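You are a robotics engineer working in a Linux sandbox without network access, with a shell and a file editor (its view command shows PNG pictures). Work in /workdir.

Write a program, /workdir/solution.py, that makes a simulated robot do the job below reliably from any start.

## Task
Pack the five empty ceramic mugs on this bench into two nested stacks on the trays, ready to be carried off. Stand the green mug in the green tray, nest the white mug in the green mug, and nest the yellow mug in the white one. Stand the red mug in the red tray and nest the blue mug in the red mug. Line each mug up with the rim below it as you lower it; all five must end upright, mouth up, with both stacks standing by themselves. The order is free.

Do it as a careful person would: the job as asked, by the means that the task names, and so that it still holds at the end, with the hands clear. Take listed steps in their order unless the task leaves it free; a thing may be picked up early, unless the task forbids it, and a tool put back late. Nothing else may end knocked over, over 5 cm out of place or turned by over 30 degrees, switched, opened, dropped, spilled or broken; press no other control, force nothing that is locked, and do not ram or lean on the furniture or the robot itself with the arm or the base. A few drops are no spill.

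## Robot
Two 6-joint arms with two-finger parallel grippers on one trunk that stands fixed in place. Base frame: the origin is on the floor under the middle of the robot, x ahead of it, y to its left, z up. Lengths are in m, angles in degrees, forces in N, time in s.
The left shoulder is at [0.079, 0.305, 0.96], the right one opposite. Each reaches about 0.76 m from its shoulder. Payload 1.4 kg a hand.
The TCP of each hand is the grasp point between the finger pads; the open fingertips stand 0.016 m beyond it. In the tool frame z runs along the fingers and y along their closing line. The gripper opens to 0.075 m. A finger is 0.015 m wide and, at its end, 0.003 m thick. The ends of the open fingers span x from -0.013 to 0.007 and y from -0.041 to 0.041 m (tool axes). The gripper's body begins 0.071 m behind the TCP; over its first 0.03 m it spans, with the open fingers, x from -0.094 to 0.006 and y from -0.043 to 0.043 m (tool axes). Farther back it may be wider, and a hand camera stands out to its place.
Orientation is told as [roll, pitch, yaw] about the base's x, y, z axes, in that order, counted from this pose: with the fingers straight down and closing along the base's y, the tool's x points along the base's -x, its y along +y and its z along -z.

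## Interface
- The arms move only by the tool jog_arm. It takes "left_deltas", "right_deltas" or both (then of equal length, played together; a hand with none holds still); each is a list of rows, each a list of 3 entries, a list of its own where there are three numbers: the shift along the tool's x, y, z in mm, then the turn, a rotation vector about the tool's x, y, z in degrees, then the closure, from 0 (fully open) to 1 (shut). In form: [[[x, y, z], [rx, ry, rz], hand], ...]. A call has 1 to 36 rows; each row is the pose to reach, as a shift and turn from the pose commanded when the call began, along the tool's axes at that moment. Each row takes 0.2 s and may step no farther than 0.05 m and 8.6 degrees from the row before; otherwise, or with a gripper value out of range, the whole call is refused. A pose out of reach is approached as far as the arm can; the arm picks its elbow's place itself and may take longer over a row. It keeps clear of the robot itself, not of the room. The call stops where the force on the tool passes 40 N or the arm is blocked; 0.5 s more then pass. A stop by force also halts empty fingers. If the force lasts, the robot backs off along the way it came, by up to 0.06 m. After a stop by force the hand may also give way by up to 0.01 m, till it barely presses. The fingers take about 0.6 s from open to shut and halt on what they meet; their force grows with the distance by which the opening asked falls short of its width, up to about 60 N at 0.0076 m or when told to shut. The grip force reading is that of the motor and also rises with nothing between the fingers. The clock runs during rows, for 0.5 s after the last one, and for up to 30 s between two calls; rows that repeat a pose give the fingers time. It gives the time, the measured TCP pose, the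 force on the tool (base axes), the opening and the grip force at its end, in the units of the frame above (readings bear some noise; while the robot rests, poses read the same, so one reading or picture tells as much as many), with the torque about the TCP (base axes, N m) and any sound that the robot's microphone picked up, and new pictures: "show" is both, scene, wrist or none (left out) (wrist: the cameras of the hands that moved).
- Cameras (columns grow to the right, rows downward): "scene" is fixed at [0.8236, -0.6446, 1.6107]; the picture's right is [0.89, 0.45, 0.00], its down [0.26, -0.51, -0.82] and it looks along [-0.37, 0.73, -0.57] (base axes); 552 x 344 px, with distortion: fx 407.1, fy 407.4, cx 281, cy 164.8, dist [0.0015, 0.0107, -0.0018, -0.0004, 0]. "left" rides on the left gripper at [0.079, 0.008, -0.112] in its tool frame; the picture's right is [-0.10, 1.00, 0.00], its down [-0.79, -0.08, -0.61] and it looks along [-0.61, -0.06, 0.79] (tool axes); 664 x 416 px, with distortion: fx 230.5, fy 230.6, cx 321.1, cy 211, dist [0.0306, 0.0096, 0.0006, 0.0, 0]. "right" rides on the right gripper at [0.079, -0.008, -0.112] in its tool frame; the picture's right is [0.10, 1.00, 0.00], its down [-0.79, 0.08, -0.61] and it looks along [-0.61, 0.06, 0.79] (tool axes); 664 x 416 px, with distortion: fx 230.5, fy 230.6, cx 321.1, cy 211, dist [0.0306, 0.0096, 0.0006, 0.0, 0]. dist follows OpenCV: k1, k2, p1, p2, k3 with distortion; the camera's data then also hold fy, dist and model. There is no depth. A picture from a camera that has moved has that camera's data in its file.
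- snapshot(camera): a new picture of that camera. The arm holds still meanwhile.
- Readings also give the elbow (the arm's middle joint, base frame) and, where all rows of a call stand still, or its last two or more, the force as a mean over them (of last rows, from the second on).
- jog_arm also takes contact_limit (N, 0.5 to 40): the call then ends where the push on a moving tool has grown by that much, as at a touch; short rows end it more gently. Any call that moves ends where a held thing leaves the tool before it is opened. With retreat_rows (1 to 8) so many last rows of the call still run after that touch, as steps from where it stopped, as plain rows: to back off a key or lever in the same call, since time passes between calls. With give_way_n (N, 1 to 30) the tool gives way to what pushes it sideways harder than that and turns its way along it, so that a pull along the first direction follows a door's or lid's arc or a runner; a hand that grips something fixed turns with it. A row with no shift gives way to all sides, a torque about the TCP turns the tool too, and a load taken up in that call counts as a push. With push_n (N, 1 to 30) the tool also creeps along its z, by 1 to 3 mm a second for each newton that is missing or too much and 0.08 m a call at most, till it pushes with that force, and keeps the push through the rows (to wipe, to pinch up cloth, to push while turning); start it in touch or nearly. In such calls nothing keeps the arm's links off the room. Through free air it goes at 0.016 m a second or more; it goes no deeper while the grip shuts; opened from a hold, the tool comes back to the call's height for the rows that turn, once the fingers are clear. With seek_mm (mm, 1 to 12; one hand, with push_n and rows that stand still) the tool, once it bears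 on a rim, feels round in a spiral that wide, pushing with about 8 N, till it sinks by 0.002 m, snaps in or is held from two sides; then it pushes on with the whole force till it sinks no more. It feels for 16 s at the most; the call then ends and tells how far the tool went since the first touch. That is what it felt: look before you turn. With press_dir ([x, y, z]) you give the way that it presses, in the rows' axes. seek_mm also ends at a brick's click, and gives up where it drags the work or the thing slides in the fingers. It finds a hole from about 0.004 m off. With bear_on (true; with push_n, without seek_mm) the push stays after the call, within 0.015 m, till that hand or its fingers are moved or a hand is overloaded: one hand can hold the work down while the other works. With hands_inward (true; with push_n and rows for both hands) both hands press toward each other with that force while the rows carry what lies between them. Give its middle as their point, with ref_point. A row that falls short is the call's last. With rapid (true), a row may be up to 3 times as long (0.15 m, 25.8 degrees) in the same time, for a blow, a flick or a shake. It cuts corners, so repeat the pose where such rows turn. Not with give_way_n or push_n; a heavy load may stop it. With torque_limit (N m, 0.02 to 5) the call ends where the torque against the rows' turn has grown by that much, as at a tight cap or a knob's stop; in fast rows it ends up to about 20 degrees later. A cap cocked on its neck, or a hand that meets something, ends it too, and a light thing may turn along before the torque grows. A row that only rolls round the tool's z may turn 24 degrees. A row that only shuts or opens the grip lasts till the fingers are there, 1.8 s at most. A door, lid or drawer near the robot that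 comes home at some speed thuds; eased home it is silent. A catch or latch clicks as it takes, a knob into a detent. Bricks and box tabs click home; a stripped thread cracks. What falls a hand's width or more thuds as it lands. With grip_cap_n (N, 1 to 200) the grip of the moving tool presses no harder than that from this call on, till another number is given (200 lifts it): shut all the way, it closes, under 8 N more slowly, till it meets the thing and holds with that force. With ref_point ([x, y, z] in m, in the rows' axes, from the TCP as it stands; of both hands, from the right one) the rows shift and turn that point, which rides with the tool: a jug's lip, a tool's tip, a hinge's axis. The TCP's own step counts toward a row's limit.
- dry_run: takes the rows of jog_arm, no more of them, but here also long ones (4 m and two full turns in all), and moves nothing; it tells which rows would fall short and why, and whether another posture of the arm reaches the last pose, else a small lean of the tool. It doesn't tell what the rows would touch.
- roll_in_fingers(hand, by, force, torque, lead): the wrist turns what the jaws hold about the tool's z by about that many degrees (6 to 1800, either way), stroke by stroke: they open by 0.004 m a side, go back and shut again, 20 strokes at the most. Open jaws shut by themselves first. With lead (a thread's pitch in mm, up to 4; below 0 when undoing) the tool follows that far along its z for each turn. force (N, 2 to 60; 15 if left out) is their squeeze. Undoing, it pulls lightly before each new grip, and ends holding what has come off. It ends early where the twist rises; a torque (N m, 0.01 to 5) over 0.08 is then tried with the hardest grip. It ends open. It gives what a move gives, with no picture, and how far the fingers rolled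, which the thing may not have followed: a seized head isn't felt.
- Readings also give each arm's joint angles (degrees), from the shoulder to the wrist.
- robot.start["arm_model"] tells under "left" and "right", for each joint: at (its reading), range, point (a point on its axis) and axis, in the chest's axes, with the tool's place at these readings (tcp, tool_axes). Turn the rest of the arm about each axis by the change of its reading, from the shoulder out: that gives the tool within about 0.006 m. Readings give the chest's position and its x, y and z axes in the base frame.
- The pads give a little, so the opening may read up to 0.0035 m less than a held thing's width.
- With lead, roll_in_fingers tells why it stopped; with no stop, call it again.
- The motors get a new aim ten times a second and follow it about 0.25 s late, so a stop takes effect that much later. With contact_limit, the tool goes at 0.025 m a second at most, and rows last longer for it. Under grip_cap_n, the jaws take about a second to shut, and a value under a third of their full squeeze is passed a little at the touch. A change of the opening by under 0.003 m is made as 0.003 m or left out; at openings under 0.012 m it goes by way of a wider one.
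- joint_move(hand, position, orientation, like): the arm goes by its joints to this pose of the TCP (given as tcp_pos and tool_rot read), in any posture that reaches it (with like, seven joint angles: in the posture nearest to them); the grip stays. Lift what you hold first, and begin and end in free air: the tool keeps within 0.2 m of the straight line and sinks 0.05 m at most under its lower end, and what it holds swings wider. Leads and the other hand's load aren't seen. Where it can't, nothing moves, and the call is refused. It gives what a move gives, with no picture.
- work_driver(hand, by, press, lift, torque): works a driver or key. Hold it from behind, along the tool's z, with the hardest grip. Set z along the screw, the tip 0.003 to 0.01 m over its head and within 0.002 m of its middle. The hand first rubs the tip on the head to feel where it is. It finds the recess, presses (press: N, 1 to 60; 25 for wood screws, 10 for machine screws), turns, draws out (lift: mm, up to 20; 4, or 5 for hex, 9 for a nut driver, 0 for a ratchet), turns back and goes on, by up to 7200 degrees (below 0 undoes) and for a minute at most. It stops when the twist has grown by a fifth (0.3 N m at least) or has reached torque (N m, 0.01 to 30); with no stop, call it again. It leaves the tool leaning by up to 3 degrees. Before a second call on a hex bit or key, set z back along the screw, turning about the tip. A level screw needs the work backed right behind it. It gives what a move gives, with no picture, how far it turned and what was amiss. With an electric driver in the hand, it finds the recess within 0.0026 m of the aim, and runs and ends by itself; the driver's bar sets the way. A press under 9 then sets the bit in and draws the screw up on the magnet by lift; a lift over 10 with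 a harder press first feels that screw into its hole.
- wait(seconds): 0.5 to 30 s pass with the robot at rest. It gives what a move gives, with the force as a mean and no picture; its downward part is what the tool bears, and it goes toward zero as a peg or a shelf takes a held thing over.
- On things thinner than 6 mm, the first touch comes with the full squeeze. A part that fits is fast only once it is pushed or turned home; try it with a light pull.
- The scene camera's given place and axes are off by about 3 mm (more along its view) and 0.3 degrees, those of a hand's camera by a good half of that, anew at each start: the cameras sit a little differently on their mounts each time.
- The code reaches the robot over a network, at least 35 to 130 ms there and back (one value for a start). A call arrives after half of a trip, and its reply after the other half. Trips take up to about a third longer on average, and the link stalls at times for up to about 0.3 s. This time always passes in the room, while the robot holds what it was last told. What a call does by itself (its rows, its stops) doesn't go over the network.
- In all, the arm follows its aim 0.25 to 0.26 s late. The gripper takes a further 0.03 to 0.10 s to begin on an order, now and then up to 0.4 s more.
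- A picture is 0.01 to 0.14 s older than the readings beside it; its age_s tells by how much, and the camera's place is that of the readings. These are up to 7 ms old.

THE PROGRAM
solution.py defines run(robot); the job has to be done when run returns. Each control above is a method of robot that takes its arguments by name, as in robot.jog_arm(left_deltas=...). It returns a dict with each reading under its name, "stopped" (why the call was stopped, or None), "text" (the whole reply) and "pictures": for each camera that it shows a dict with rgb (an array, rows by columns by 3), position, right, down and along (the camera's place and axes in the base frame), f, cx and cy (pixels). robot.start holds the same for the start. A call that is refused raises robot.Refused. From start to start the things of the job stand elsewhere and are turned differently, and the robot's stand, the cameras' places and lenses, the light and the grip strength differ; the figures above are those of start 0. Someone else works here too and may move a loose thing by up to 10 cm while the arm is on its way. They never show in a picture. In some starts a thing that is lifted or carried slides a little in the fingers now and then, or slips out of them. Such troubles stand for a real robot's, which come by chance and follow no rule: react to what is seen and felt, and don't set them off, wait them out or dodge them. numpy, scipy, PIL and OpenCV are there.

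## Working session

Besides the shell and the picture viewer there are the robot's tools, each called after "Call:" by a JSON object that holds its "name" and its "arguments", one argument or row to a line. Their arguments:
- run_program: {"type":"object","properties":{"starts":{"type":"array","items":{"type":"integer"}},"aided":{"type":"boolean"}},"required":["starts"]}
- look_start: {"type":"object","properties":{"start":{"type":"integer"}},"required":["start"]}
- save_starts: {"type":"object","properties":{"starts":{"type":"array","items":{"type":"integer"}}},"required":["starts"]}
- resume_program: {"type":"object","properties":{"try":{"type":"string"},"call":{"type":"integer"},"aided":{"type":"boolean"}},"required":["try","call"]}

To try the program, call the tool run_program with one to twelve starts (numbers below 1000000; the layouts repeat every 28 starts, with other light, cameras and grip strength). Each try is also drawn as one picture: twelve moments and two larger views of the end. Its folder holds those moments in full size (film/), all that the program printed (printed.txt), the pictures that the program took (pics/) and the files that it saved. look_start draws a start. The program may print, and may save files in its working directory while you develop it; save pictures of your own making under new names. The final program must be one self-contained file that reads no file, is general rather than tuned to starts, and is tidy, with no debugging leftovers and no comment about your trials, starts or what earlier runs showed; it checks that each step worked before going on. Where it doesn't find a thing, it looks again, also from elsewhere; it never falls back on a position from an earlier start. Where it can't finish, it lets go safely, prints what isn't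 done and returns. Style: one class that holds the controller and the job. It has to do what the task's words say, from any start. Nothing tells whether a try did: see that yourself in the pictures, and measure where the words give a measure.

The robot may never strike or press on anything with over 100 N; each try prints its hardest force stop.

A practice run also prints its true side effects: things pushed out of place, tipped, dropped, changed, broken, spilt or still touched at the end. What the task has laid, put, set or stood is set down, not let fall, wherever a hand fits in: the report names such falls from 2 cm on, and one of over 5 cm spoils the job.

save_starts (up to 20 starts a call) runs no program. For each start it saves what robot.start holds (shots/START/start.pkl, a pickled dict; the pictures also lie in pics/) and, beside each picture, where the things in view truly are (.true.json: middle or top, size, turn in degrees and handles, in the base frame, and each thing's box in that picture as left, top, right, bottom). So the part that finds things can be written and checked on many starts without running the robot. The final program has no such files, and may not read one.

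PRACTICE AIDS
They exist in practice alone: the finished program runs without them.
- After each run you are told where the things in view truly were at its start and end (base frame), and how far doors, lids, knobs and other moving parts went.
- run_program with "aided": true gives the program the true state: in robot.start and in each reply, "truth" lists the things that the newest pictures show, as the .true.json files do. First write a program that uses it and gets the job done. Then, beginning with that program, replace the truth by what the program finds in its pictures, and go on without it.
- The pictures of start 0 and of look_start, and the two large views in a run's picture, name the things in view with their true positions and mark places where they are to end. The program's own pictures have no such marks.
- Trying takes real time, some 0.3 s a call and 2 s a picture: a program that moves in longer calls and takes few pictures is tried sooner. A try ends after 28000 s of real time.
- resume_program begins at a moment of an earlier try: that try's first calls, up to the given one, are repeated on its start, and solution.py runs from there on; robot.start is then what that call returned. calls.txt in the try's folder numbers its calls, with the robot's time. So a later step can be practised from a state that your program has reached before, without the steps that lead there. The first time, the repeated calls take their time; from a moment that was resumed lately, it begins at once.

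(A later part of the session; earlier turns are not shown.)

```bash
cd /workdir && cat src/c_packer.py
```

```text
# ---------------------------------------------------------------- grasps and paths

def handle_grasp(pitch):
    """The tool's pose in a mug's axes when it holds the handle."""
    return pitched([0.069, 0, 0.065], 180, pitch)


def rim_grasp(azimuth, side, pitch):
    """The tool's pose in a mug's axes when it pinches the wall at the mug's left or right."""
    position = 0.037 * toward(azimuth + 90 * side) - 0.007 * toward(azimuth) + 0.088 * UP
    return pitched(position, azimuth, pitch)


def bar_grasp(pose, flip, pitch):
    """The tool's poses with its tips astride the outer bar of a lying mug's handle."""
    bar = to_world(pose, HANDLE)[4]
    tips = np.array([*bar[:2], max(bar[2] - 0.008, BENCH)])
    return pitched(tips, heading(pose[:3, 2]) + flip, pitch) @ frame([0.003, 0, -FINGER[0, 0]])


def eased(count):
    return (1 - np.cos(np.pi * np.arange(1, count + 1) / count)) / 2


def line(start, goal, step):
    """Poses along a straight line, slow at both ends."""
    way, angle = distance(start, goal)
    shares = eased(2 + int(max(way, angle / 220) / step))
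    return frame(origin(start) + shares[:, None] * (origin(goal) - origin(start)),
                 turn(turn_vector(goal[:3, :3] @ start[:3, :3].T), shares) @ start[:3, :3])


def crowding(room):
    """The cost of having only so much room; too little is ruled out."""
    return np.where(room > 0.007, 3e4 * np.maximum(0.028 - room, 0) ** 2, np.inf)


# ---------------------------------------------------------------- the controller and the job

class MugPacker:
    """Looks, plans and moves both arms till the stacks stand. A step that fails raises a
    RuntimeError; the job then puts down what it holds, looks again and tries anew."""

    def __init__(self, robot):
        self.robot, self.readings = robot, dict(robot.start)
        self.setbacks = (RuntimeError, robot.Refused)
        self.arms, self.mugs, self.trays = {}, {}, {}
        for name, colours in STACKS.items():
            arm = make_arm(name, robot.start['arm_model'][name], robot.start['chest position'])
            arm.bias = np.zeros(6)  # true joint angles less their readings
            arm.opening, arm.load, arm.held, arm.grip, arm.by_handle = OPEN, 0.0, None, np.eye(4), False
            self.arms[name] = arm
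            self.adopt_reading(arm)
            arm.doubt, arm.seen_at = leeway(0.012, 0.012, 3, 3), arm.command
            below = self.trays[colours[0]] = Record(
                name=colours[0] + ' tray', colour=colours[0], is_mug=False, probes=tray_probes,
                outline=tray_outline, hub=np.zeros(3), pose=None)
            for level, colour in enumerate(colours):
                below = self.mugs[colour] = Record(
                    name=colour + ' mug', colour=colour, is_mug=True, probes=mug_probes,
                    outline=mug_outline, hub=MUG_HUB, pose=None, arm=arm, below=below, level=level,
                    placed=False, fallen=False, turns=0, failures=0, votes=0.0)
        self.things = [*self.trays.values(), *self.mugs.values()]
        self.scene_pose = None
        self.front, self.machine, self.spots = 1.0, np.ones(2), None

    # ------------------------------------------------------------ moving

    def other(self, arm):
        return self.arms['left' if arm.name == 'right' else 'right']

    def reading(self, arm):
        angles = Rotation.from_euler('xyz', self.readings[arm.name + '_tool_rot'], degrees=True)
        return frame(self.readings[arm.name + '_tcp_pos'], angles.as_matrix() @ DOWNWARD)

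    def joints(self, arm):
        return solve(arm, self.reading(arm)) + arm.bias

    def hand(self, arm):
        return tool_pose(arm, self.joints(arm))

    def aim(self, arm):
        return tool_pose(arm, arm.wanted + arm.bias)

    def width(self, arm):
        return self.readings[arm.name + '_gripper_width']

    def grips(self, arm):
        return arm.held is not None and self.width(arm) > 0.002

    def droop(self, arm, joints):
        return sag(arm, joints, to_world(arm.grip, MUG_MIDDLE[None] + 0.004 * X)[0])

    def adopt_reading(self, arm):
        """Takes the measured pose as the wanted one."""
        arm.wanted, arm.trim = solve(arm, self.reading(arm)), np.zeros(6)
        arm.command = arm.wanted - arm.load * self.droop(arm, arm.wanted)

    def regain(self, arm):
        """Rows count from the commanded pose, which a stop leaves unknown; so this gives a new one."""
        self.adopt_reading(arm)
        pose = tool_pose(arm, arm.command)
        self.readings.update(self.robot.joint_move(
            hand=arm.name, position=origin(pose).tolist(), like=self.readings[arm.name + '_joint angles'],
            orientation=Rotation.from_matrix(pose[:3, :3] @ DOWNWARD).as_euler('xyz', True).tolist()))

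    def jog(self, arm, commands):
        steps = np.linalg.inv(tool_pose(arm, arm.command)) @ tool_pose(arm, np.array(commands))
        deltas = [[(1000 * origin(step)).tolist(), turn_vector(step[:3, :3]).tolist(),
                   1 - arm.opening / FULL_OPENING] for step in steps]
        reply = self.robot.jog_arm(**{arm.name + '_deltas': deltas})
        self.readings.update(reply)
        arm.command = commands[-1]
        slipped = arm.held and not self.grips(arm)
        if slipped:
            arm.load = 0.0
        if slipped or reply['stopped']:
            self.regain(arm)
            raise RuntimeError('it has slipped out of the fingers' if slipped else reply['stopped'])

    def play(self, arm, joints, load=None):
        """Runs through true joint angles, and makes up for the sag as the load goes to its new value.

        An arm that ends a call far from its command counts as blocked. So the last row of each
        call eases the joints that have been lifting, by less than their friction holds.
        """
        loads = np.linspace(arm.load, arm.load if load is None else load, len(joints) + 1)[1:, None]
        wanted = joints - arm.bias
        trims = arm.trim * (loads / arm.load if arm.load else np.ones_like(loads))
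        commands = list(wanted - loads * self.droop(arm, wanted) - trims)
        arm.wanted, arm.load, arm.trim = wanted[-1], loads[-1, 0], trims[-1]
        while commands:
            rows, last = [arm.command], arm.command
            while commands and len(rows) < 32:
                command = commands.pop(0)
                way, angle = distance(tool_pose(arm, rows[-1]), tool_pose(arm, command))
                rows += list(np.linspace(rows[-1], command, 2 + int(max(way / 0.045, angle / 7.8)))[1:])
                last = np.clip(last, command, command + arm.load * FRICTION)
            self.jog(arm, rows[1:] + [last])

    def slide(self, arm, goal, step=0.015):
        self.play(arm, solve(arm, line(self.aim(arm), goal, step)))

    def reach(self, arm, goal):
        """Goes straight to a pose, then makes up what the joints' friction has kept from it."""
        self.slide(arm, goal, 0.012)
        for _ in range(3):
            miss, _ = distance(self.hand(arm), goal)
            if miss > 0.03:
                raise RuntimeError('something holds the hand back')
            if miss < 0.002:
                break
            arm.trim = arm.trim + self.joints(arm) - solve(arm, goal)
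            self.play(arm, solve(arm, goal[None]))

    def sink(self, arm, goal):
        """Comes down onto a pose with every joint on the same side of its friction each time, so
        that the miss of one descent tells the correction for the next."""
        joints = solve(arm, goal)
        lead = solve(arm, shifted(goal, 0.022 * UP)) - joints
        lead = np.where(abs(lead) > 0.15, np.sign(lead), [1, 1, 1, 1, -1, 1]) * np.maximum(abs(lead), 1.4)
        for _ in range(4):
            self.play(arm, joints + np.array([0.6, 1, 1, 0.8, 0.55, 0.35, 0.2, 0.08, 0])[:, None] * lead)
            miss = self.joints(arm) - joints
            arm.trim, arm.wanted = arm.trim + miss, arm.wanted + miss
            if length((origin(self.hand(arm) @ arm.grip) - origin(goal @ arm.grip)) * [1, 1, 0.3]) < 0.0008:
                break

    def hold_still(self, arm, rows, load=None):
        self.play(arm, np.tile(arm.wanted + arm.bias, (rows, 1)), load)

    def set_fingers(self, arm, opening):
        arm.opening = opening
        self.hold_still(arm, 3)

    def travel(self, arm, goal):
        """Goes to a pose on the best of many paths that rise, draw back, swing and come in."""
        ends = np.array([self.aim(arm), goal])
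        arms_way = origin(ends) - arm.base
        angles, radii, heights = heading(arms_way), length(arms_way[:, :2]), origin(ends)[:, 2]
        axes = turn(UP, -angles) @ ends[:, :3, :3]
        twist = turn_vector(axes[1] @ axes[0].T)

        def poses(stations):
            angle, radius, height, share = np.moveaxis(stations, -1, 0)
            position = arm.base * [1, 1, 0] + radius[..., None] * toward(angle) + height[..., None] * UP
            return frame(position, turn(UP, angle) @ turn(twist, share) @ axes[0])

        paths = set()
        for height, radius, rise, early in product(
                BENCH + np.array([0, 0.12, 0.15, 0.18, 0.22, 0.26, 0.31]), (1, 0.5, 0.43, 0.36),
                (0, 1), (0,) if arm.held else (0, 0.5)):
            top, near = np.maximum(heights, height), np.minimum(radii, radius)
            if rise:
                top = np.maximum(top, heights.max())
            paths.add(((angles[0], radii[0], heights[0], 0),
                       (angles[0], radii[0], heights[0] + rise * (top[0] - heights[0]), 0),
                       (angles[0], near[0], top[0], early), (angles[1], near[1], top[1], 1 - early),
                       (angles[1], radii[1], heights[1] + rise * (top[1] - heights[1]), 1),
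                       (angles[1], radii[1], heights[1], 1)))
        paths = np.array(sorted(paths))
        ways, turns = distance(poses(paths[:, :-1]), poses(paths[:, 1:]))
        legs = np.maximum(ways, turns / 220)
        least = min(0.02, self.room(arm, ends).min())
        best = (np.inf, None, None)
        for index in np.argsort(legs.sum(1)):
            if 10 * legs[index].sum() > best[0]:
                break
            marks = np.r_[0, np.cumsum(legs[index] + 1e-9)]
            spots = np.linspace(0, marks[-1], 3 + int(marks[-1] / 0.012))
            track = poses(np.stack([np.interp(spots, marks, row) for row in paths[index].T], 1))
            if slack(arm, track).min() < min(0, slack(arm, ends).min()) - 0.5:
                continue
            room = self.room(arm, track)
            cost = (10 * marks[-1] + 400 * (least - min(room.min(), least))
                    + 10 * np.maximum(0.035 - room, 0).sum())
            if arm.held:
                cost += 30 * np.maximum(self.front + 0.07 - origin(track @ arm.grip)[:, 0], 0).sum()
            if room.min() > min(least, 0.01) - 0.003 and cost < best[0]:
                best = (cost, paths[index], legs[index])
        if best[1] is None:
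            raise RuntimeError('no free path')
        _, path, legs = best
        stations = [path[:1]]
        for start, end, leg in zip(path, path[1:], legs):
            if leg > 1e-4:
                shares = eased(2 + int(leg / (0.018 if arm.held else 0.026)))
                stations.append(start + shares[:, None] * (end - start))
        arm.trim = np.zeros(6)
        self.play(arm, solve(arm, poses(np.vstack(stations))))

    # ------------------------------------------------------------ room

    def gaps(self, points, ignore=()):
        """How far the points are from the furniture, the trays and the mugs."""
        x, y, z = np.moveaxis(points, -1, 0)
        gaps = [outside(self.machine[0] - x, self.machine[1] - y, z - BENCH - MACHINE_HEIGHT)]
        if 'bench' not in ignore:
            gaps += [outside(self.front - x, z - BENCH), outside(x - 0.19, z - 0.9)]
        gaps += [gap_to_walls(tray.pose, points) for tray in self.trays.values()
                 if tray.pose is not None]
        for mug in self.mugs.values():
            if mug.name not in ignore and mug.pose is not None:
                gaps += [gap_to_body(mug.pose, points), gap_to_handle(mug.pose, points)]
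        return np.minimum.reduce(gaps)

    def mug_room(self, mug, poses):
        """The room round a mug at these poses, leaving out what it would stand on."""
        ignore = ['bench', mug.name]
        if mug.level and origin(poses)[..., 2].min() > BENCH + MUG_HEIGHT / 2:
            ignore.append(mug.below.name)
        return self.gaps(to_world(poses, MUG_SKIN), ignore).min(-1)

    def room(self, arm, poses, ignore=()):
        """The room round an arm, and round what it holds unless that is ignored, at these poses."""
        laden = arm.held and arm.held.name not in ignore
        centres, radii = arm_skin(arm, solve(arm, poses), self.width(arm) if laden else OPEN)
        if laden:
            ignore = [*ignore, arm.held.name]
            centres = np.concatenate([centres, to_world(poses @ arm.grip, MUG_SKIN)], -2)
            radii = np.r_[radii, np.zeros(len(MUG_SKIN))]
        room = (self.gaps(centres, ignore) - radii).min(-1)
        for rod in rods(self.other(arm), self.joints(self.other(arm))):
            room = np.minimum(room, (gap_to_rod(*rod, centres[..., ::3, :]) - radii[::3]).min(-1) - 0.03)
        camera = to_world(poses, CAMERA[None])[..., 0, :]
        return np.minimum(room, length((camera - arm.base)[..., :2]) - 0.11)

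    def effort(self, arm, poses, ignore=(), rise=0.02):
        """The cost of working at these tool poses and a little above; infinite where it can't be."""
        spare = np.minimum(slack(arm, poses), slack(arm, shifted(poses, rise * UP)))
        swing = abs(solve(arm, poses)[..., 4])
        costs = np.where(spare > 0, 0.08 * np.maximum(10 - spare, 0) ** 2 + (swing / 40) ** 2, np.inf)
        able = np.isfinite(costs)
        if able.any():
            costs[able] += crowding(self.room(arm, poses[able], ignore))
        return costs

    def doorways(self, arm, mug, poses, by_handle, axis=UP):
        """For each grasp, the best pose to come from or to draw back to, and its cost."""
        back = -unit(poses[..., :3, 2] * [1, 1, 0])
        ways = [0.02 * back + 0.045 * UP, 0.045 * back + 0.005 * UP] if by_handle else [0.047 * axis]
        doors = np.array([shifted(poses, way) for way in ways])
        costs = self.effort(arm, doors, [mug.name], 0)
        return doors[costs.argmin(0), np.arange(len(poses))], costs.min(0)

    def grasp_costs(self, arm, mug, poses, by_handle, axis=UP):
        costs = self.effort(arm, poses, [mug.name], 0.035 if by_handle else 0.03)
        able = np.isfinite(costs)
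        if able.any():
            costs[able] += self.doorways(arm, mug, poses[able], by_handle, axis)[1] / 2
        return costs

    # ------------------------------------------------------------ planning

    def tray_spots(self, mug):
        """Spots in the tray, and their costs: near its middle, but within reach for the top mug."""
        x, y = grid(np.arange(-0.056, 0.057, 0.007), np.arange(-0.021, 0.022, 0.007))
        spots = to_world(mug.below.pose, np.stack([x, y, np.full_like(x, TRAY_FLOOR)], 1))
        top = (len(STACKS[mug.arm.name]) - 1) * (MUG_HEIGHT - SEAT_DEPTH) + 0.035
        pitches = np.arange(60, 89.0)
        tops = upright(spots + top * UP, heading(mug.arm.base - spots))[:, None] @ handle_grasp(pitches)
        needed = np.where(slack(mug.arm, tops) > 4, pitches, 150).min(1)
        return spots, 100 * np.hypot(x, y) + 0.6 * (needed - 60)

    def plan_placing(self, mug, grasps):
        """For each grasp, the best pose of the mug in its place, and the cost."""
        arm = mug.arm
        if mug.level:
            spots, costs = seat_in(mug.below.pose)[None], np.zeros(1)
        else:
            spots, costs = self.tray_spots(mug)
        index, swerve = grid(np.arange(len(spots)), np.arange(-48, 49, 6))
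        targets = upright(spots[index], heading(arm.base - spots[index]) + swerve)
        costs = costs[index] + crowding(self.mug_room(mug, targets) + 0.002) / 3
        results = []
        for grasp in grasps:
            rough = np.where(slack(arm, shifted(targets @ grasp, 0.035 * UP)) > 0, costs, np.inf)
            few = np.argsort(rough + (swerve / 40) ** 2)[:60]
            few = np.union1d(few, np.argsort(rough)[:60])
            totals = rough[few] + self.grasp_costs(arm, mug, targets[few] @ grasp, True)
            results.append((targets[few[totals.argmin()]], totals.min()))
        return [np.array(column) for column in zip(*results)]

    def bench_costs(self, mug, goals):
        """The cost of standing a mug at these poses on the bench, outside the trays."""
        spots = origin(goals)
        costs = crowding(self.mug_room(mug, goals) - 0.005) + 15 * length(spots - origin(mug.pose))
        for tray in self.trays.values():
            costs[in_tray(tray.pose, spots)] = np.inf
        return np.where(spots[:, 0] > self.front + 0.055, costs, np.inf)

    def plan_turn(self, arm, mug, grasps, later):
        """A rim grasp, and a pose on the bench at which the mug offers its handle to its own arm."""
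        spots = np.vstack([origin(mug.pose) * [1, 1, 0] + BENCH * UP,
                           self.spots[length(self.spots - origin(mug.pose)) < 0.3]])
        index, swerve = grid(np.arange(len(spots)), np.arange(-180, 180, 15))
        goals = upright(spots[index], heading(mug.arm.base - spots[index]) + swerve)
        costs = self.bench_costs(mug, goals)
        afterwards = 60 + abs(swerve) / 4 + 60 * length(spots[index] - mug.arm.base)
        offered = np.isfinite(costs) & (abs(swerve) <= 60)
        for choice in np.argsort(later)[:2]:
            direct = self.grasp_costs(mug.arm, mug, goals[offered] @ grasps[choice], True)
            afterwards[offered] = np.minimum(afterwards[offered], direct + later[choice] - later.min())
        costs = costs + afterwards
        goals, costs = goals[np.isfinite(costs)], costs[np.isfinite(costs)]

        azimuth, side, pitch = grid(np.arange(-180, 180, 10), (-1, 1), np.arange(15, 56, 10))
        beside_handle = abs(wrap(azimuth + 90 * side)) >= 40
        pinches = rim_grasp(azimuth, side, pitch)[beside_handle]
        picking = (self.grasp_costs(arm, mug, mug.pose @ pinches, False, mug.pose[:3, 2])
                   + ((pitch[beside_handle] - 28) / 15) ** 2)
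        pinches, picking = pinches[np.isfinite(picking)], picking[np.isfinite(picking)]
        if not len(pinches) or not len(goals):
            return None
        poses = goals[:, None] @ pinches
        totals = np.where(slack(arm, poses) > 2, costs[:, None] + picking, np.inf)
        totals += (solve(arm, poses)[..., 4] / 40) ** 2
        goal, pinch = np.unravel_index(np.argsort(totals, None)[:400], totals.shape)
        totals = totals[goal, pinch] + self.grasp_costs(arm, mug, poses[goal, pinch], False)
        best = totals.argmin()
        if np.isfinite(totals[best]):
            return Record(arm=arm, grasp=pinches[pinch[best]], goal=goals[goal[best]], by_handle=False)
        return None

    def plan(self, mug):
        """A mug's next carry: by the handle to its place if that is easy, else a turn by the rim."""
        pitches = np.arange(45, 86, 5)
        grasps = handle_grasp(pitches)
        goals, later = self.plan_placing(mug, grasps)
        later = later + ((pitches - 57) / 8) ** 2
        if not np.isfinite(later).any():
            raise RuntimeError('its place cannot be reached')
        totals = later + self.grasp_costs(mug.arm, mug, mug.pose @ grasps, True)
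        best = totals.argmin()
        if totals[best] > later.min() + 22 + 20 * mug.turns:
            for arm in (mug.arm, self.other(mug.arm)):
                plan = self.plan_turn(arm, mug, grasps, later)
                if plan:
                    return plan
        if np.isfinite(totals[best]):
            return Record(arm=mug.arm, grasp=grasps[best], goal=goals[best], by_handle=True)
        return None

    def plan_swivel(self, arm, mug):
        """A grasp on a lying mug's handle, and a turn on the bench that brings its mouth round."""
        middle = upright(to_world(mug.pose, MUG_MIDDLE[None])[0], heading(mug.pose[:3, 2]))
        goals = scatter(middle, (0.071, 0.071), 0.035, np.arange(-120, 121, 20))
        away = origin(goals) - mug.arm.base
        costs = (np.maximum(115 - abs(wrap(yaw_of(goals) - heading(away))), 0) / 2
                 + 100 * np.maximum(length(away[:, :2]) - 0.5, 0) + 30 * distance(middle, goals)[0])
        costs[origin(goals)[:, 0] < min(self.front + 0.08, origin(middle)[0])] = np.inf
        flip, pitch = grid((0, 180), np.arange(0, 51, 10))
        pinches, least = bar_grasp(mug.pose, flip, pitch), self.mug_room(mug, mug.pose[None])[0]
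        best = Record(cost=np.inf)
        for goal, cost in sorted(zip(goals, costs), key=lambda pair: pair[1]):
            if cost >= best.cost:
                break
            moves = line(middle, goal, 0.04) @ np.linalg.inv(middle)
            room = self.mug_room(mug, moves @ mug.pose).min()
            if room > min(least, 0.008) - 0.003:
                efforts = self.effort(arm, shifted(moves[:, None] @ pinches, 0.024 * UP), [mug.name], 0.05)
                totals = cost + efforts.max(0) + ((pitch - 18) / 12) ** 2 + 400 * max(0.02 - room, 0)
                if totals.min() < best.cost:
                    best = Record(cost=totals.min(), arm=arm, flip=flip[totals.argmin()],
                                  pitch=pitch[totals.argmin()], middle=middle, goal=goal)
        return best
```

```bash
cd /workdir && cat src/d_look.py
```

```text
    # ------------------------------------------------------------ looking

    def view(self, camera):
        """A new picture, with the camera where it is believed to be and the robot masked out."""
        view = make_view(self.robot.snapshot(camera=camera)['pictures'][camera])
        view.arm = self.arms.get(camera)
        if view.arm:
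            view.mount = np.linalg.inv(self.reading(view.arm)) @ view.pose
            view.pose = self.hand(view.arm) @ view.mount
            change = ramp(abs(self.joints(view.arm) - view.arm.seen_at).max(), -15, 50)
            view.leeway = np.hypot(view.arm.doubt, change * leeway(0.005, 0.005, 1.2, 1.2))
        elif self.scene_pose is None:
            view.leeway = leeway(0.003, 0.003, 0.3, 0.3)
        else:
            view.pose, view.leeway = self.scene_pose, leeway(1e-5)
        ball = unit(np.array([way for way in product((-1, 0, 1), repeat=3) if any(way)], float))
        for arm in self.arms.values():
            hand = self.hand(arm)
            for finger in finger_corners(self.width(arm), FINGER):
                cover(view, to_world(hand, finger[:2].reshape(-1, 3)))
                cover(view, to_world(hand, finger[1:].reshape(-1, 3)))
            cover(view, to_world(hand, PALM))
            for start, end, radius in rods(arm, self.joints(arm)) if arm is not view.arm else ():
                cover(view, np.vstack([start + radius * ball, end + radius * ball]))
        return view

    def hidden(self, view, points, thing):
        """Which of a thing's points the other things hide from a camera."""
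        sight = (origin(view.pose) - points)[..., None, :]
        ways = np.minimum(np.geomspace(0.001, 0.5, 28), length(sight))[..., None]
        return self.gaps(points[..., None, :] + ways * unit(sight), [thing.name]).min(-1) < -0.001

    def known(self):
        return [thing for thing in self.things if thing.pose is not None]

    def holder(self, thing):
        return next((arm for arm in self.arms.values() if arm.held is thing), None)

    def stands(self, mug):
        """Whether a mug stands level on the bench or in a tray."""
        return not self.holder(mug) and tilt_of(mug.pose) < 0.1 and origin(mug.pose)[2] < BENCH + 0.01

    def freedom(self, thing, way):
        """The leeway of a thing that may have moved by about that far."""
        if not thing.is_mug:
            return leeway(way / 2, spin=300 * way)
        if self.stands(thing):
            return leeway(way)
        return leeway(way, way / (8 if thing.placed else 1), 800 * way, 800 * way)

    def suggest(self, views, thing, families, count=3):
        """The poses at which the colours speak for a thing more than where it is thought to be."""
        for view in views:
            discount(view, [other for other in self.known() if other is not thing])
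        for poses in families:
            for pose in likeliest(views, thing, poses, count, 0.15 if thing.is_mug else 0.4):
                if thing.pose is not None and surprise(thing, pose) < 0.2:
                    break
                yield pose

    def anywhere(self, thing):
        """Sets of poses at which to seek a thing; a fallen mug may lie, or lean in another."""
        if not thing.is_mug:
            return [scatter(frame([0.65, 0, BENCH]), (0.2, 0.45), 0.012, np.arange(-90, 90, 10))]
        families = [scatter(frame([0.55, 0, BENCH]), (0.23, 0.7), 0.008)]
        if thing.fallen:
            lying = frame([0.6, 0, BENCH + FOOT_RADIUS], turn(Y, 89))
            seats = [seat_in(mug.pose) for mug in self.known() if mug.is_mug and mug is not thing]
            families += [scatter(lying, (0.3, 0.7), 0.012, np.arange(0, 360, 20))]
            families += [np.concatenate([leanings(frame(seat), 0.005) for seat in seats])] if seats else []
        return families

    def mishaps(self, thing):
        """Sets of poses that a thing may have got into: by a slide in the fingers, by being moved,
        or by tipping."""
        arm = self.holder(thing)
        if thing.pose is None:
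            return self.anywhere(thing)
        if arm:
            hand, (ahead, down) = self.hand(arm), grid(*[np.arange(-0.024, 0.025, 0.006)] * 2)
            return [tipped(thing.pose, origin(hand), np.arange(-80, 81, 4)[:, None] * hand[:3, 1],
                           ahead[:, None] * hand[:3, 2] + down[:, None] * hand[:3, 0])]
        if not thing.is_mug:
            return [scatter(thing.pose, (0.121, 0.121), 0.012, np.arange(-20, 21, 10))]
        moves = scatter(thing.pose, (0.121, 0.121), 0.008)
        if thing.fallen:
            return [moves, leanings(thing.pose, 0.01)]
        return [moves if self.stands(thing) else leanings(thing.pose, 0.005)]

    def realign(self, view):
        """Turns a hand's camera, and the mug in that hand, to where the colours speak for it."""
        held = view.arm.held
        pose = register(view, [thing for thing in self.known() if thing is not held], 4)
        if held:
            held.pose = pose @ np.linalg.inv(view.pose) @ held.pose
        view.pose, view.leeway = pose, 2 * view.leeway

    def weigh(self, views, alternatives, trust):
        """Fits all that is known to the pictures. For a hand's camera or a thing that fits badly it
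        tries other poses, and takes one if the gain outweighs the trust in what was expected."""
        parts = views + self.things

        def state():
            return [dict(vars(part)) for part in parts]

        def restore(saved):
            for part, values in zip(parts, saved):
                vars(part).update(values)

        def attempt():
            nonlocal best, start, outcome
            trial = state()
            rating = (fit_edges(views, self.known(), self.hidden)
                      - trust * sum(surprise(*pair) for pair in expected))
            if rating > best + 4:
                best, start, outcome = rating, trial, state()
            restore(outcome)

        start = state()
        best, outcome = fit_edges(views, self.known(), self.hidden), state()
        expected = [(thing, thing.pose) for thing in self.known()]
        for view in views[1:]:
            if not shows(view, 0.4):
                restore(start)
                self.realign(view)
                attempt()
        for thing in self.things:
            if not shows(thing, 0.64):
                restore(start)
                for pose in list(self.suggest(views, thing, alternatives(thing))):
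                    restore(start)
                    thing.pose = pose
                    thing.leeway = self.freedom(thing, 0.008)
                    attempt()
                restore(outcome)

    def observe(self, views):
        """Brings all that is known up to date: the things, the arms' true postures and the grips."""
        before = {}
        for thing in self.known():
            arm = self.holder(thing)
            if arm:
                thing.pose = self.hand(arm) @ arm.grip
            way = min(length(origin(self.hand(arm)) - pivot(thing)) for arm in self.arms.values())
            drift = self.freedom(thing, 0.002 if way < 0.17 else 0.0004)
            thing.leeway = np.minimum(np.hypot(thing.leeway, drift), self.freedom(thing, 0.008))
            before[thing.name] = pivot(thing)
        self.weigh(views, self.mishaps, 35)
        for view in views[1:]:
            self.calibrate(view)
        for mug in [thing for thing in self.known() if thing.is_mug]:
            arm = self.holder(mug)
            if arm:
                arm.grip = np.linalg.inv(self.hand(arm)) @ mug.pose
            elif length(pivot(mug) - before.get(mug.name, 0)) > 0.015:
                mug.votes = 0.0
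                self.find_handle(views, mug)

    def find_handle(self, views, mug):
        """Spins a mug about its own axis to where this and earlier pictures show its handle.
        The handle's shape also tells which end of a lying mug is the mouth."""
        def count(pose):
            return sum(handle_votes(view, mug, pose, self.hidden) for view in views)

        votes = 0.75 * mug.votes + count(mug.pose)
        reverse = mug.pose @ frame(MUG_HEIGHT * UP, turn(X, 180))
        if lies(mug) and count(reverse).max() > votes.max() + 0.2:
            mug.pose, votes = reverse, count(reverse)
        best = sum(np.roll(votes, k) * (4 - abs(k)) for k in range(-3, 4)).argmax()
        mug.pose, mug.votes = mug.pose @ upright(np.zeros(3), SPINS[best]), np.roll(votes, -best)

    def calibrate(self, view):
        """Takes the place of a hand's camera, as its picture tells it, for the arm's true posture."""
        arm, seen = view.arm, view.pose @ np.linalg.inv(view.mount)
        for _ in range(2):
            poses = tool_pose(arm, self.joints(arm) + 0.01 * np.eye(7, 6))
            misses = np.hstack([1000 * (origin(seen) - origin(poses)),
                                4 * turn_vector(seen[:3, :3] @ np.swapaxes(poses[:, :3, :3], 1, 2))])
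            slopes = (misses[6] - misses[:6]).T / 0.01
            arm.bias = arm.bias + np.linalg.solve(slopes.T @ slopes + 0.5 * np.eye(6),
                                                  slopes.T @ misses[6] - 0.1 * arm.bias)
        arm.doubt, arm.seen_at = view.leeway, self.joints(arm)

    def look(self, mug, *arms):
        """Looks with the scene camera and these hands, above all at this mug."""
        views = [self.view(camera) for camera in ('scene', *(arm.name for arm in arms))]
        self.observe(views)
        if not self.holder(mug):
            if not shows(mug, 0.15):
                raise RuntimeError('it is not where it was')
            self.find_handle(views, mug)

    def watch(self, arm, mug):
        """Brings an idle hand to where its camera sees a mug and its seat from the side."""
        azimuth, way, height = grid(np.arange(-120, 121, 10), (0.29, 0.35, 0.42, 0.5), (0.06, 0.1, 0.14))
        seat = seat_in(mug.below.pose)
        target = seat - 0.06 * toward(azimuth)
        eyes = seat - way[:, None] * toward(azimuth) + height[:, None] * UP
        poses = pitched(eyes, azimuth, 72 - np.degrees(height / way)) @ frame(-CAMERA)
        sights = eyes + np.linspace(0, 1, 12)[:, None, None] * (target - eyes)
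        sideways = np.maximum(abs(np.sin(np.radians(azimuth - yaw_of(mug.pose)))), 0.1)
        costs = (40 * way / sideways + 20 * height + self.effort(arm, poses)
                 + 400 * np.maximum(0.02 - self.gaps(sights).min(0), 0))
        costs[self.room(arm, poses) < 0.025] = np.inf
        if np.isfinite(costs).any():
            self.travel(arm, poses[costs.argmin()])

    def map_bench(self, views):
        """Finds the bench's front edge, and the corner of the machine that stands at its back left."""
        xs, ys = np.arange(0.25, 0.9, 0.01), np.arange(-0.5, 0.8, 0.01)
        x, y = grid(xs, ys)
        cells = np.stack([x, y, np.full_like(x, BENCH + 0.002)], 1).reshape(len(xs), len(ys), 3)
        taken = np.zeros(cells.shape[:2], bool)
        for tray in self.trays.values():
            taken |= in_tray(tray.pose, cells)
        feet = np.array([origin(mug.pose) for mug in self.mugs.values()])
        between = (ys > feet[:, 1].min()) & (ys < feet[:, 1].max())
        rows, free = 0.1, 2.0 * taken - 0.3
        for view in views:
            pixels, seen = probe(view, cells)
            seen &= ~taken & ~self.hidden(view, cells, Record(name='bench'))
            wood, light = sample(view.maps['wood'], pixels), sample(view.rgb, pixels)[..., 0]
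            rows = rows + ((wood - 0.75) * seen)[:, between].sum(1)
            if view.arm and (seen * wood > 0.5).any():
                # The machine's glossy face mirrors the wood, but darkly.
                usual = np.median(light[seen * wood > 0.5])
                free += seen * (2 * wood * ramp(light / usual, 0.5, 0.7) - 1)
        self.front = min(xs[np.cumsum(rows).argmin()], feet[:, 0].min() - 0.06)
        free[xs < self.front + 0.05] = 1
        corners = free[::-1, ::-1].cumsum(0).cumsum(1)[::-1, ::-1]
        corners[:, ys < origin(self.trays['green'].pose)[1]] = np.inf
        row, column = np.unravel_index(corners.argmin(), corners.shape)
        self.machine = np.array([xs[row], ys[column]])
        x, y = grid(feet[:, 0].min() + np.array([0.01, 0.045, 0.08, 0.12, 0.16]),
                    np.arange(feet[:, 1].min(), feet[:, 1].max() + 0.01, 0.04))
        self.spots = np.stack([x, y, np.full_like(x, BENCH)], 1)

    def outlook(self, arm, azimuth=0):
        """A pose above the bench's front from which the hand's camera overlooks it."""
        return pitched(arm.base * [1, 1, 0] + 0.29 * toward(azimuth) + (BENCH + 0.25) * UP, azimuth, 32)

    def overlook(self, swerve):
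        """Pictures from all three cameras, with both hands raised and turned out by that much."""
        for arm in self.arms.values():
            goal = self.outlook(arm, swerve * np.sign(arm.base[1]))
            if self.spots is None:
                self.slide(arm, shifted(self.aim(arm), max(0, BENCH + 0.11 - origin(self.aim(arm))[2]) * UP), 0.03)
                self.slide(arm, goal, 0.026)
            else:
                self.travel(arm, goal)
        return [self.view(camera) for camera in ('scene', *self.arms)]

    def survey(self):
        """Finds all things and measures how the cameras truly stand."""
        for swerve in SWERVES:
            scene, *wrists = views = self.overlook(swerve)
            for thing in self.things:
                thing.pose = None
                for thing.pose in self.suggest([scene], thing, self.anywhere(thing), 1):
                    thing.leeway = self.freedom(thing, 0.02)
            for view in wrists:
                view.pose = register(view, self.known(), 7)
            self.weigh(views, self.anywhere, 0)
            if all(shows(thing, 0.15) for thing in self.things):
                break
        else:
            raise RuntimeError('not all mugs and trays are to be seen')
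        for view in wrists:
            self.calibrate(view)
        self.scene_pose = scene.pose
        self.map_bench(views)
        for mug in self.mugs.values():
            self.find_handle(views, mug)

    def review(self):
        """Checks with both hands clear where the mugs are, and seeks any that has gone."""
        for swerve in SWERVES:
            views = self.overlook(swerve)
            self.observe(views)
            bearing = [mug.below.name for mug in self.mugs.values() if mug.placed and shows(mug, 0.25)]
            for mug in self.mugs.values():
                if mug.name not in bearing and not shows(mug, 0.15 if mug.placed else 0.25):
                    mug.pose, mug.fallen = None, True
            if any(mug.fallen for mug in self.mugs.values()):
                self.observe(views)
            if len(self.known()) == len(self.things):
                break
        for mug in self.mugs.values():
            mug.placed = mug.placed and self.in_place(mug)
```

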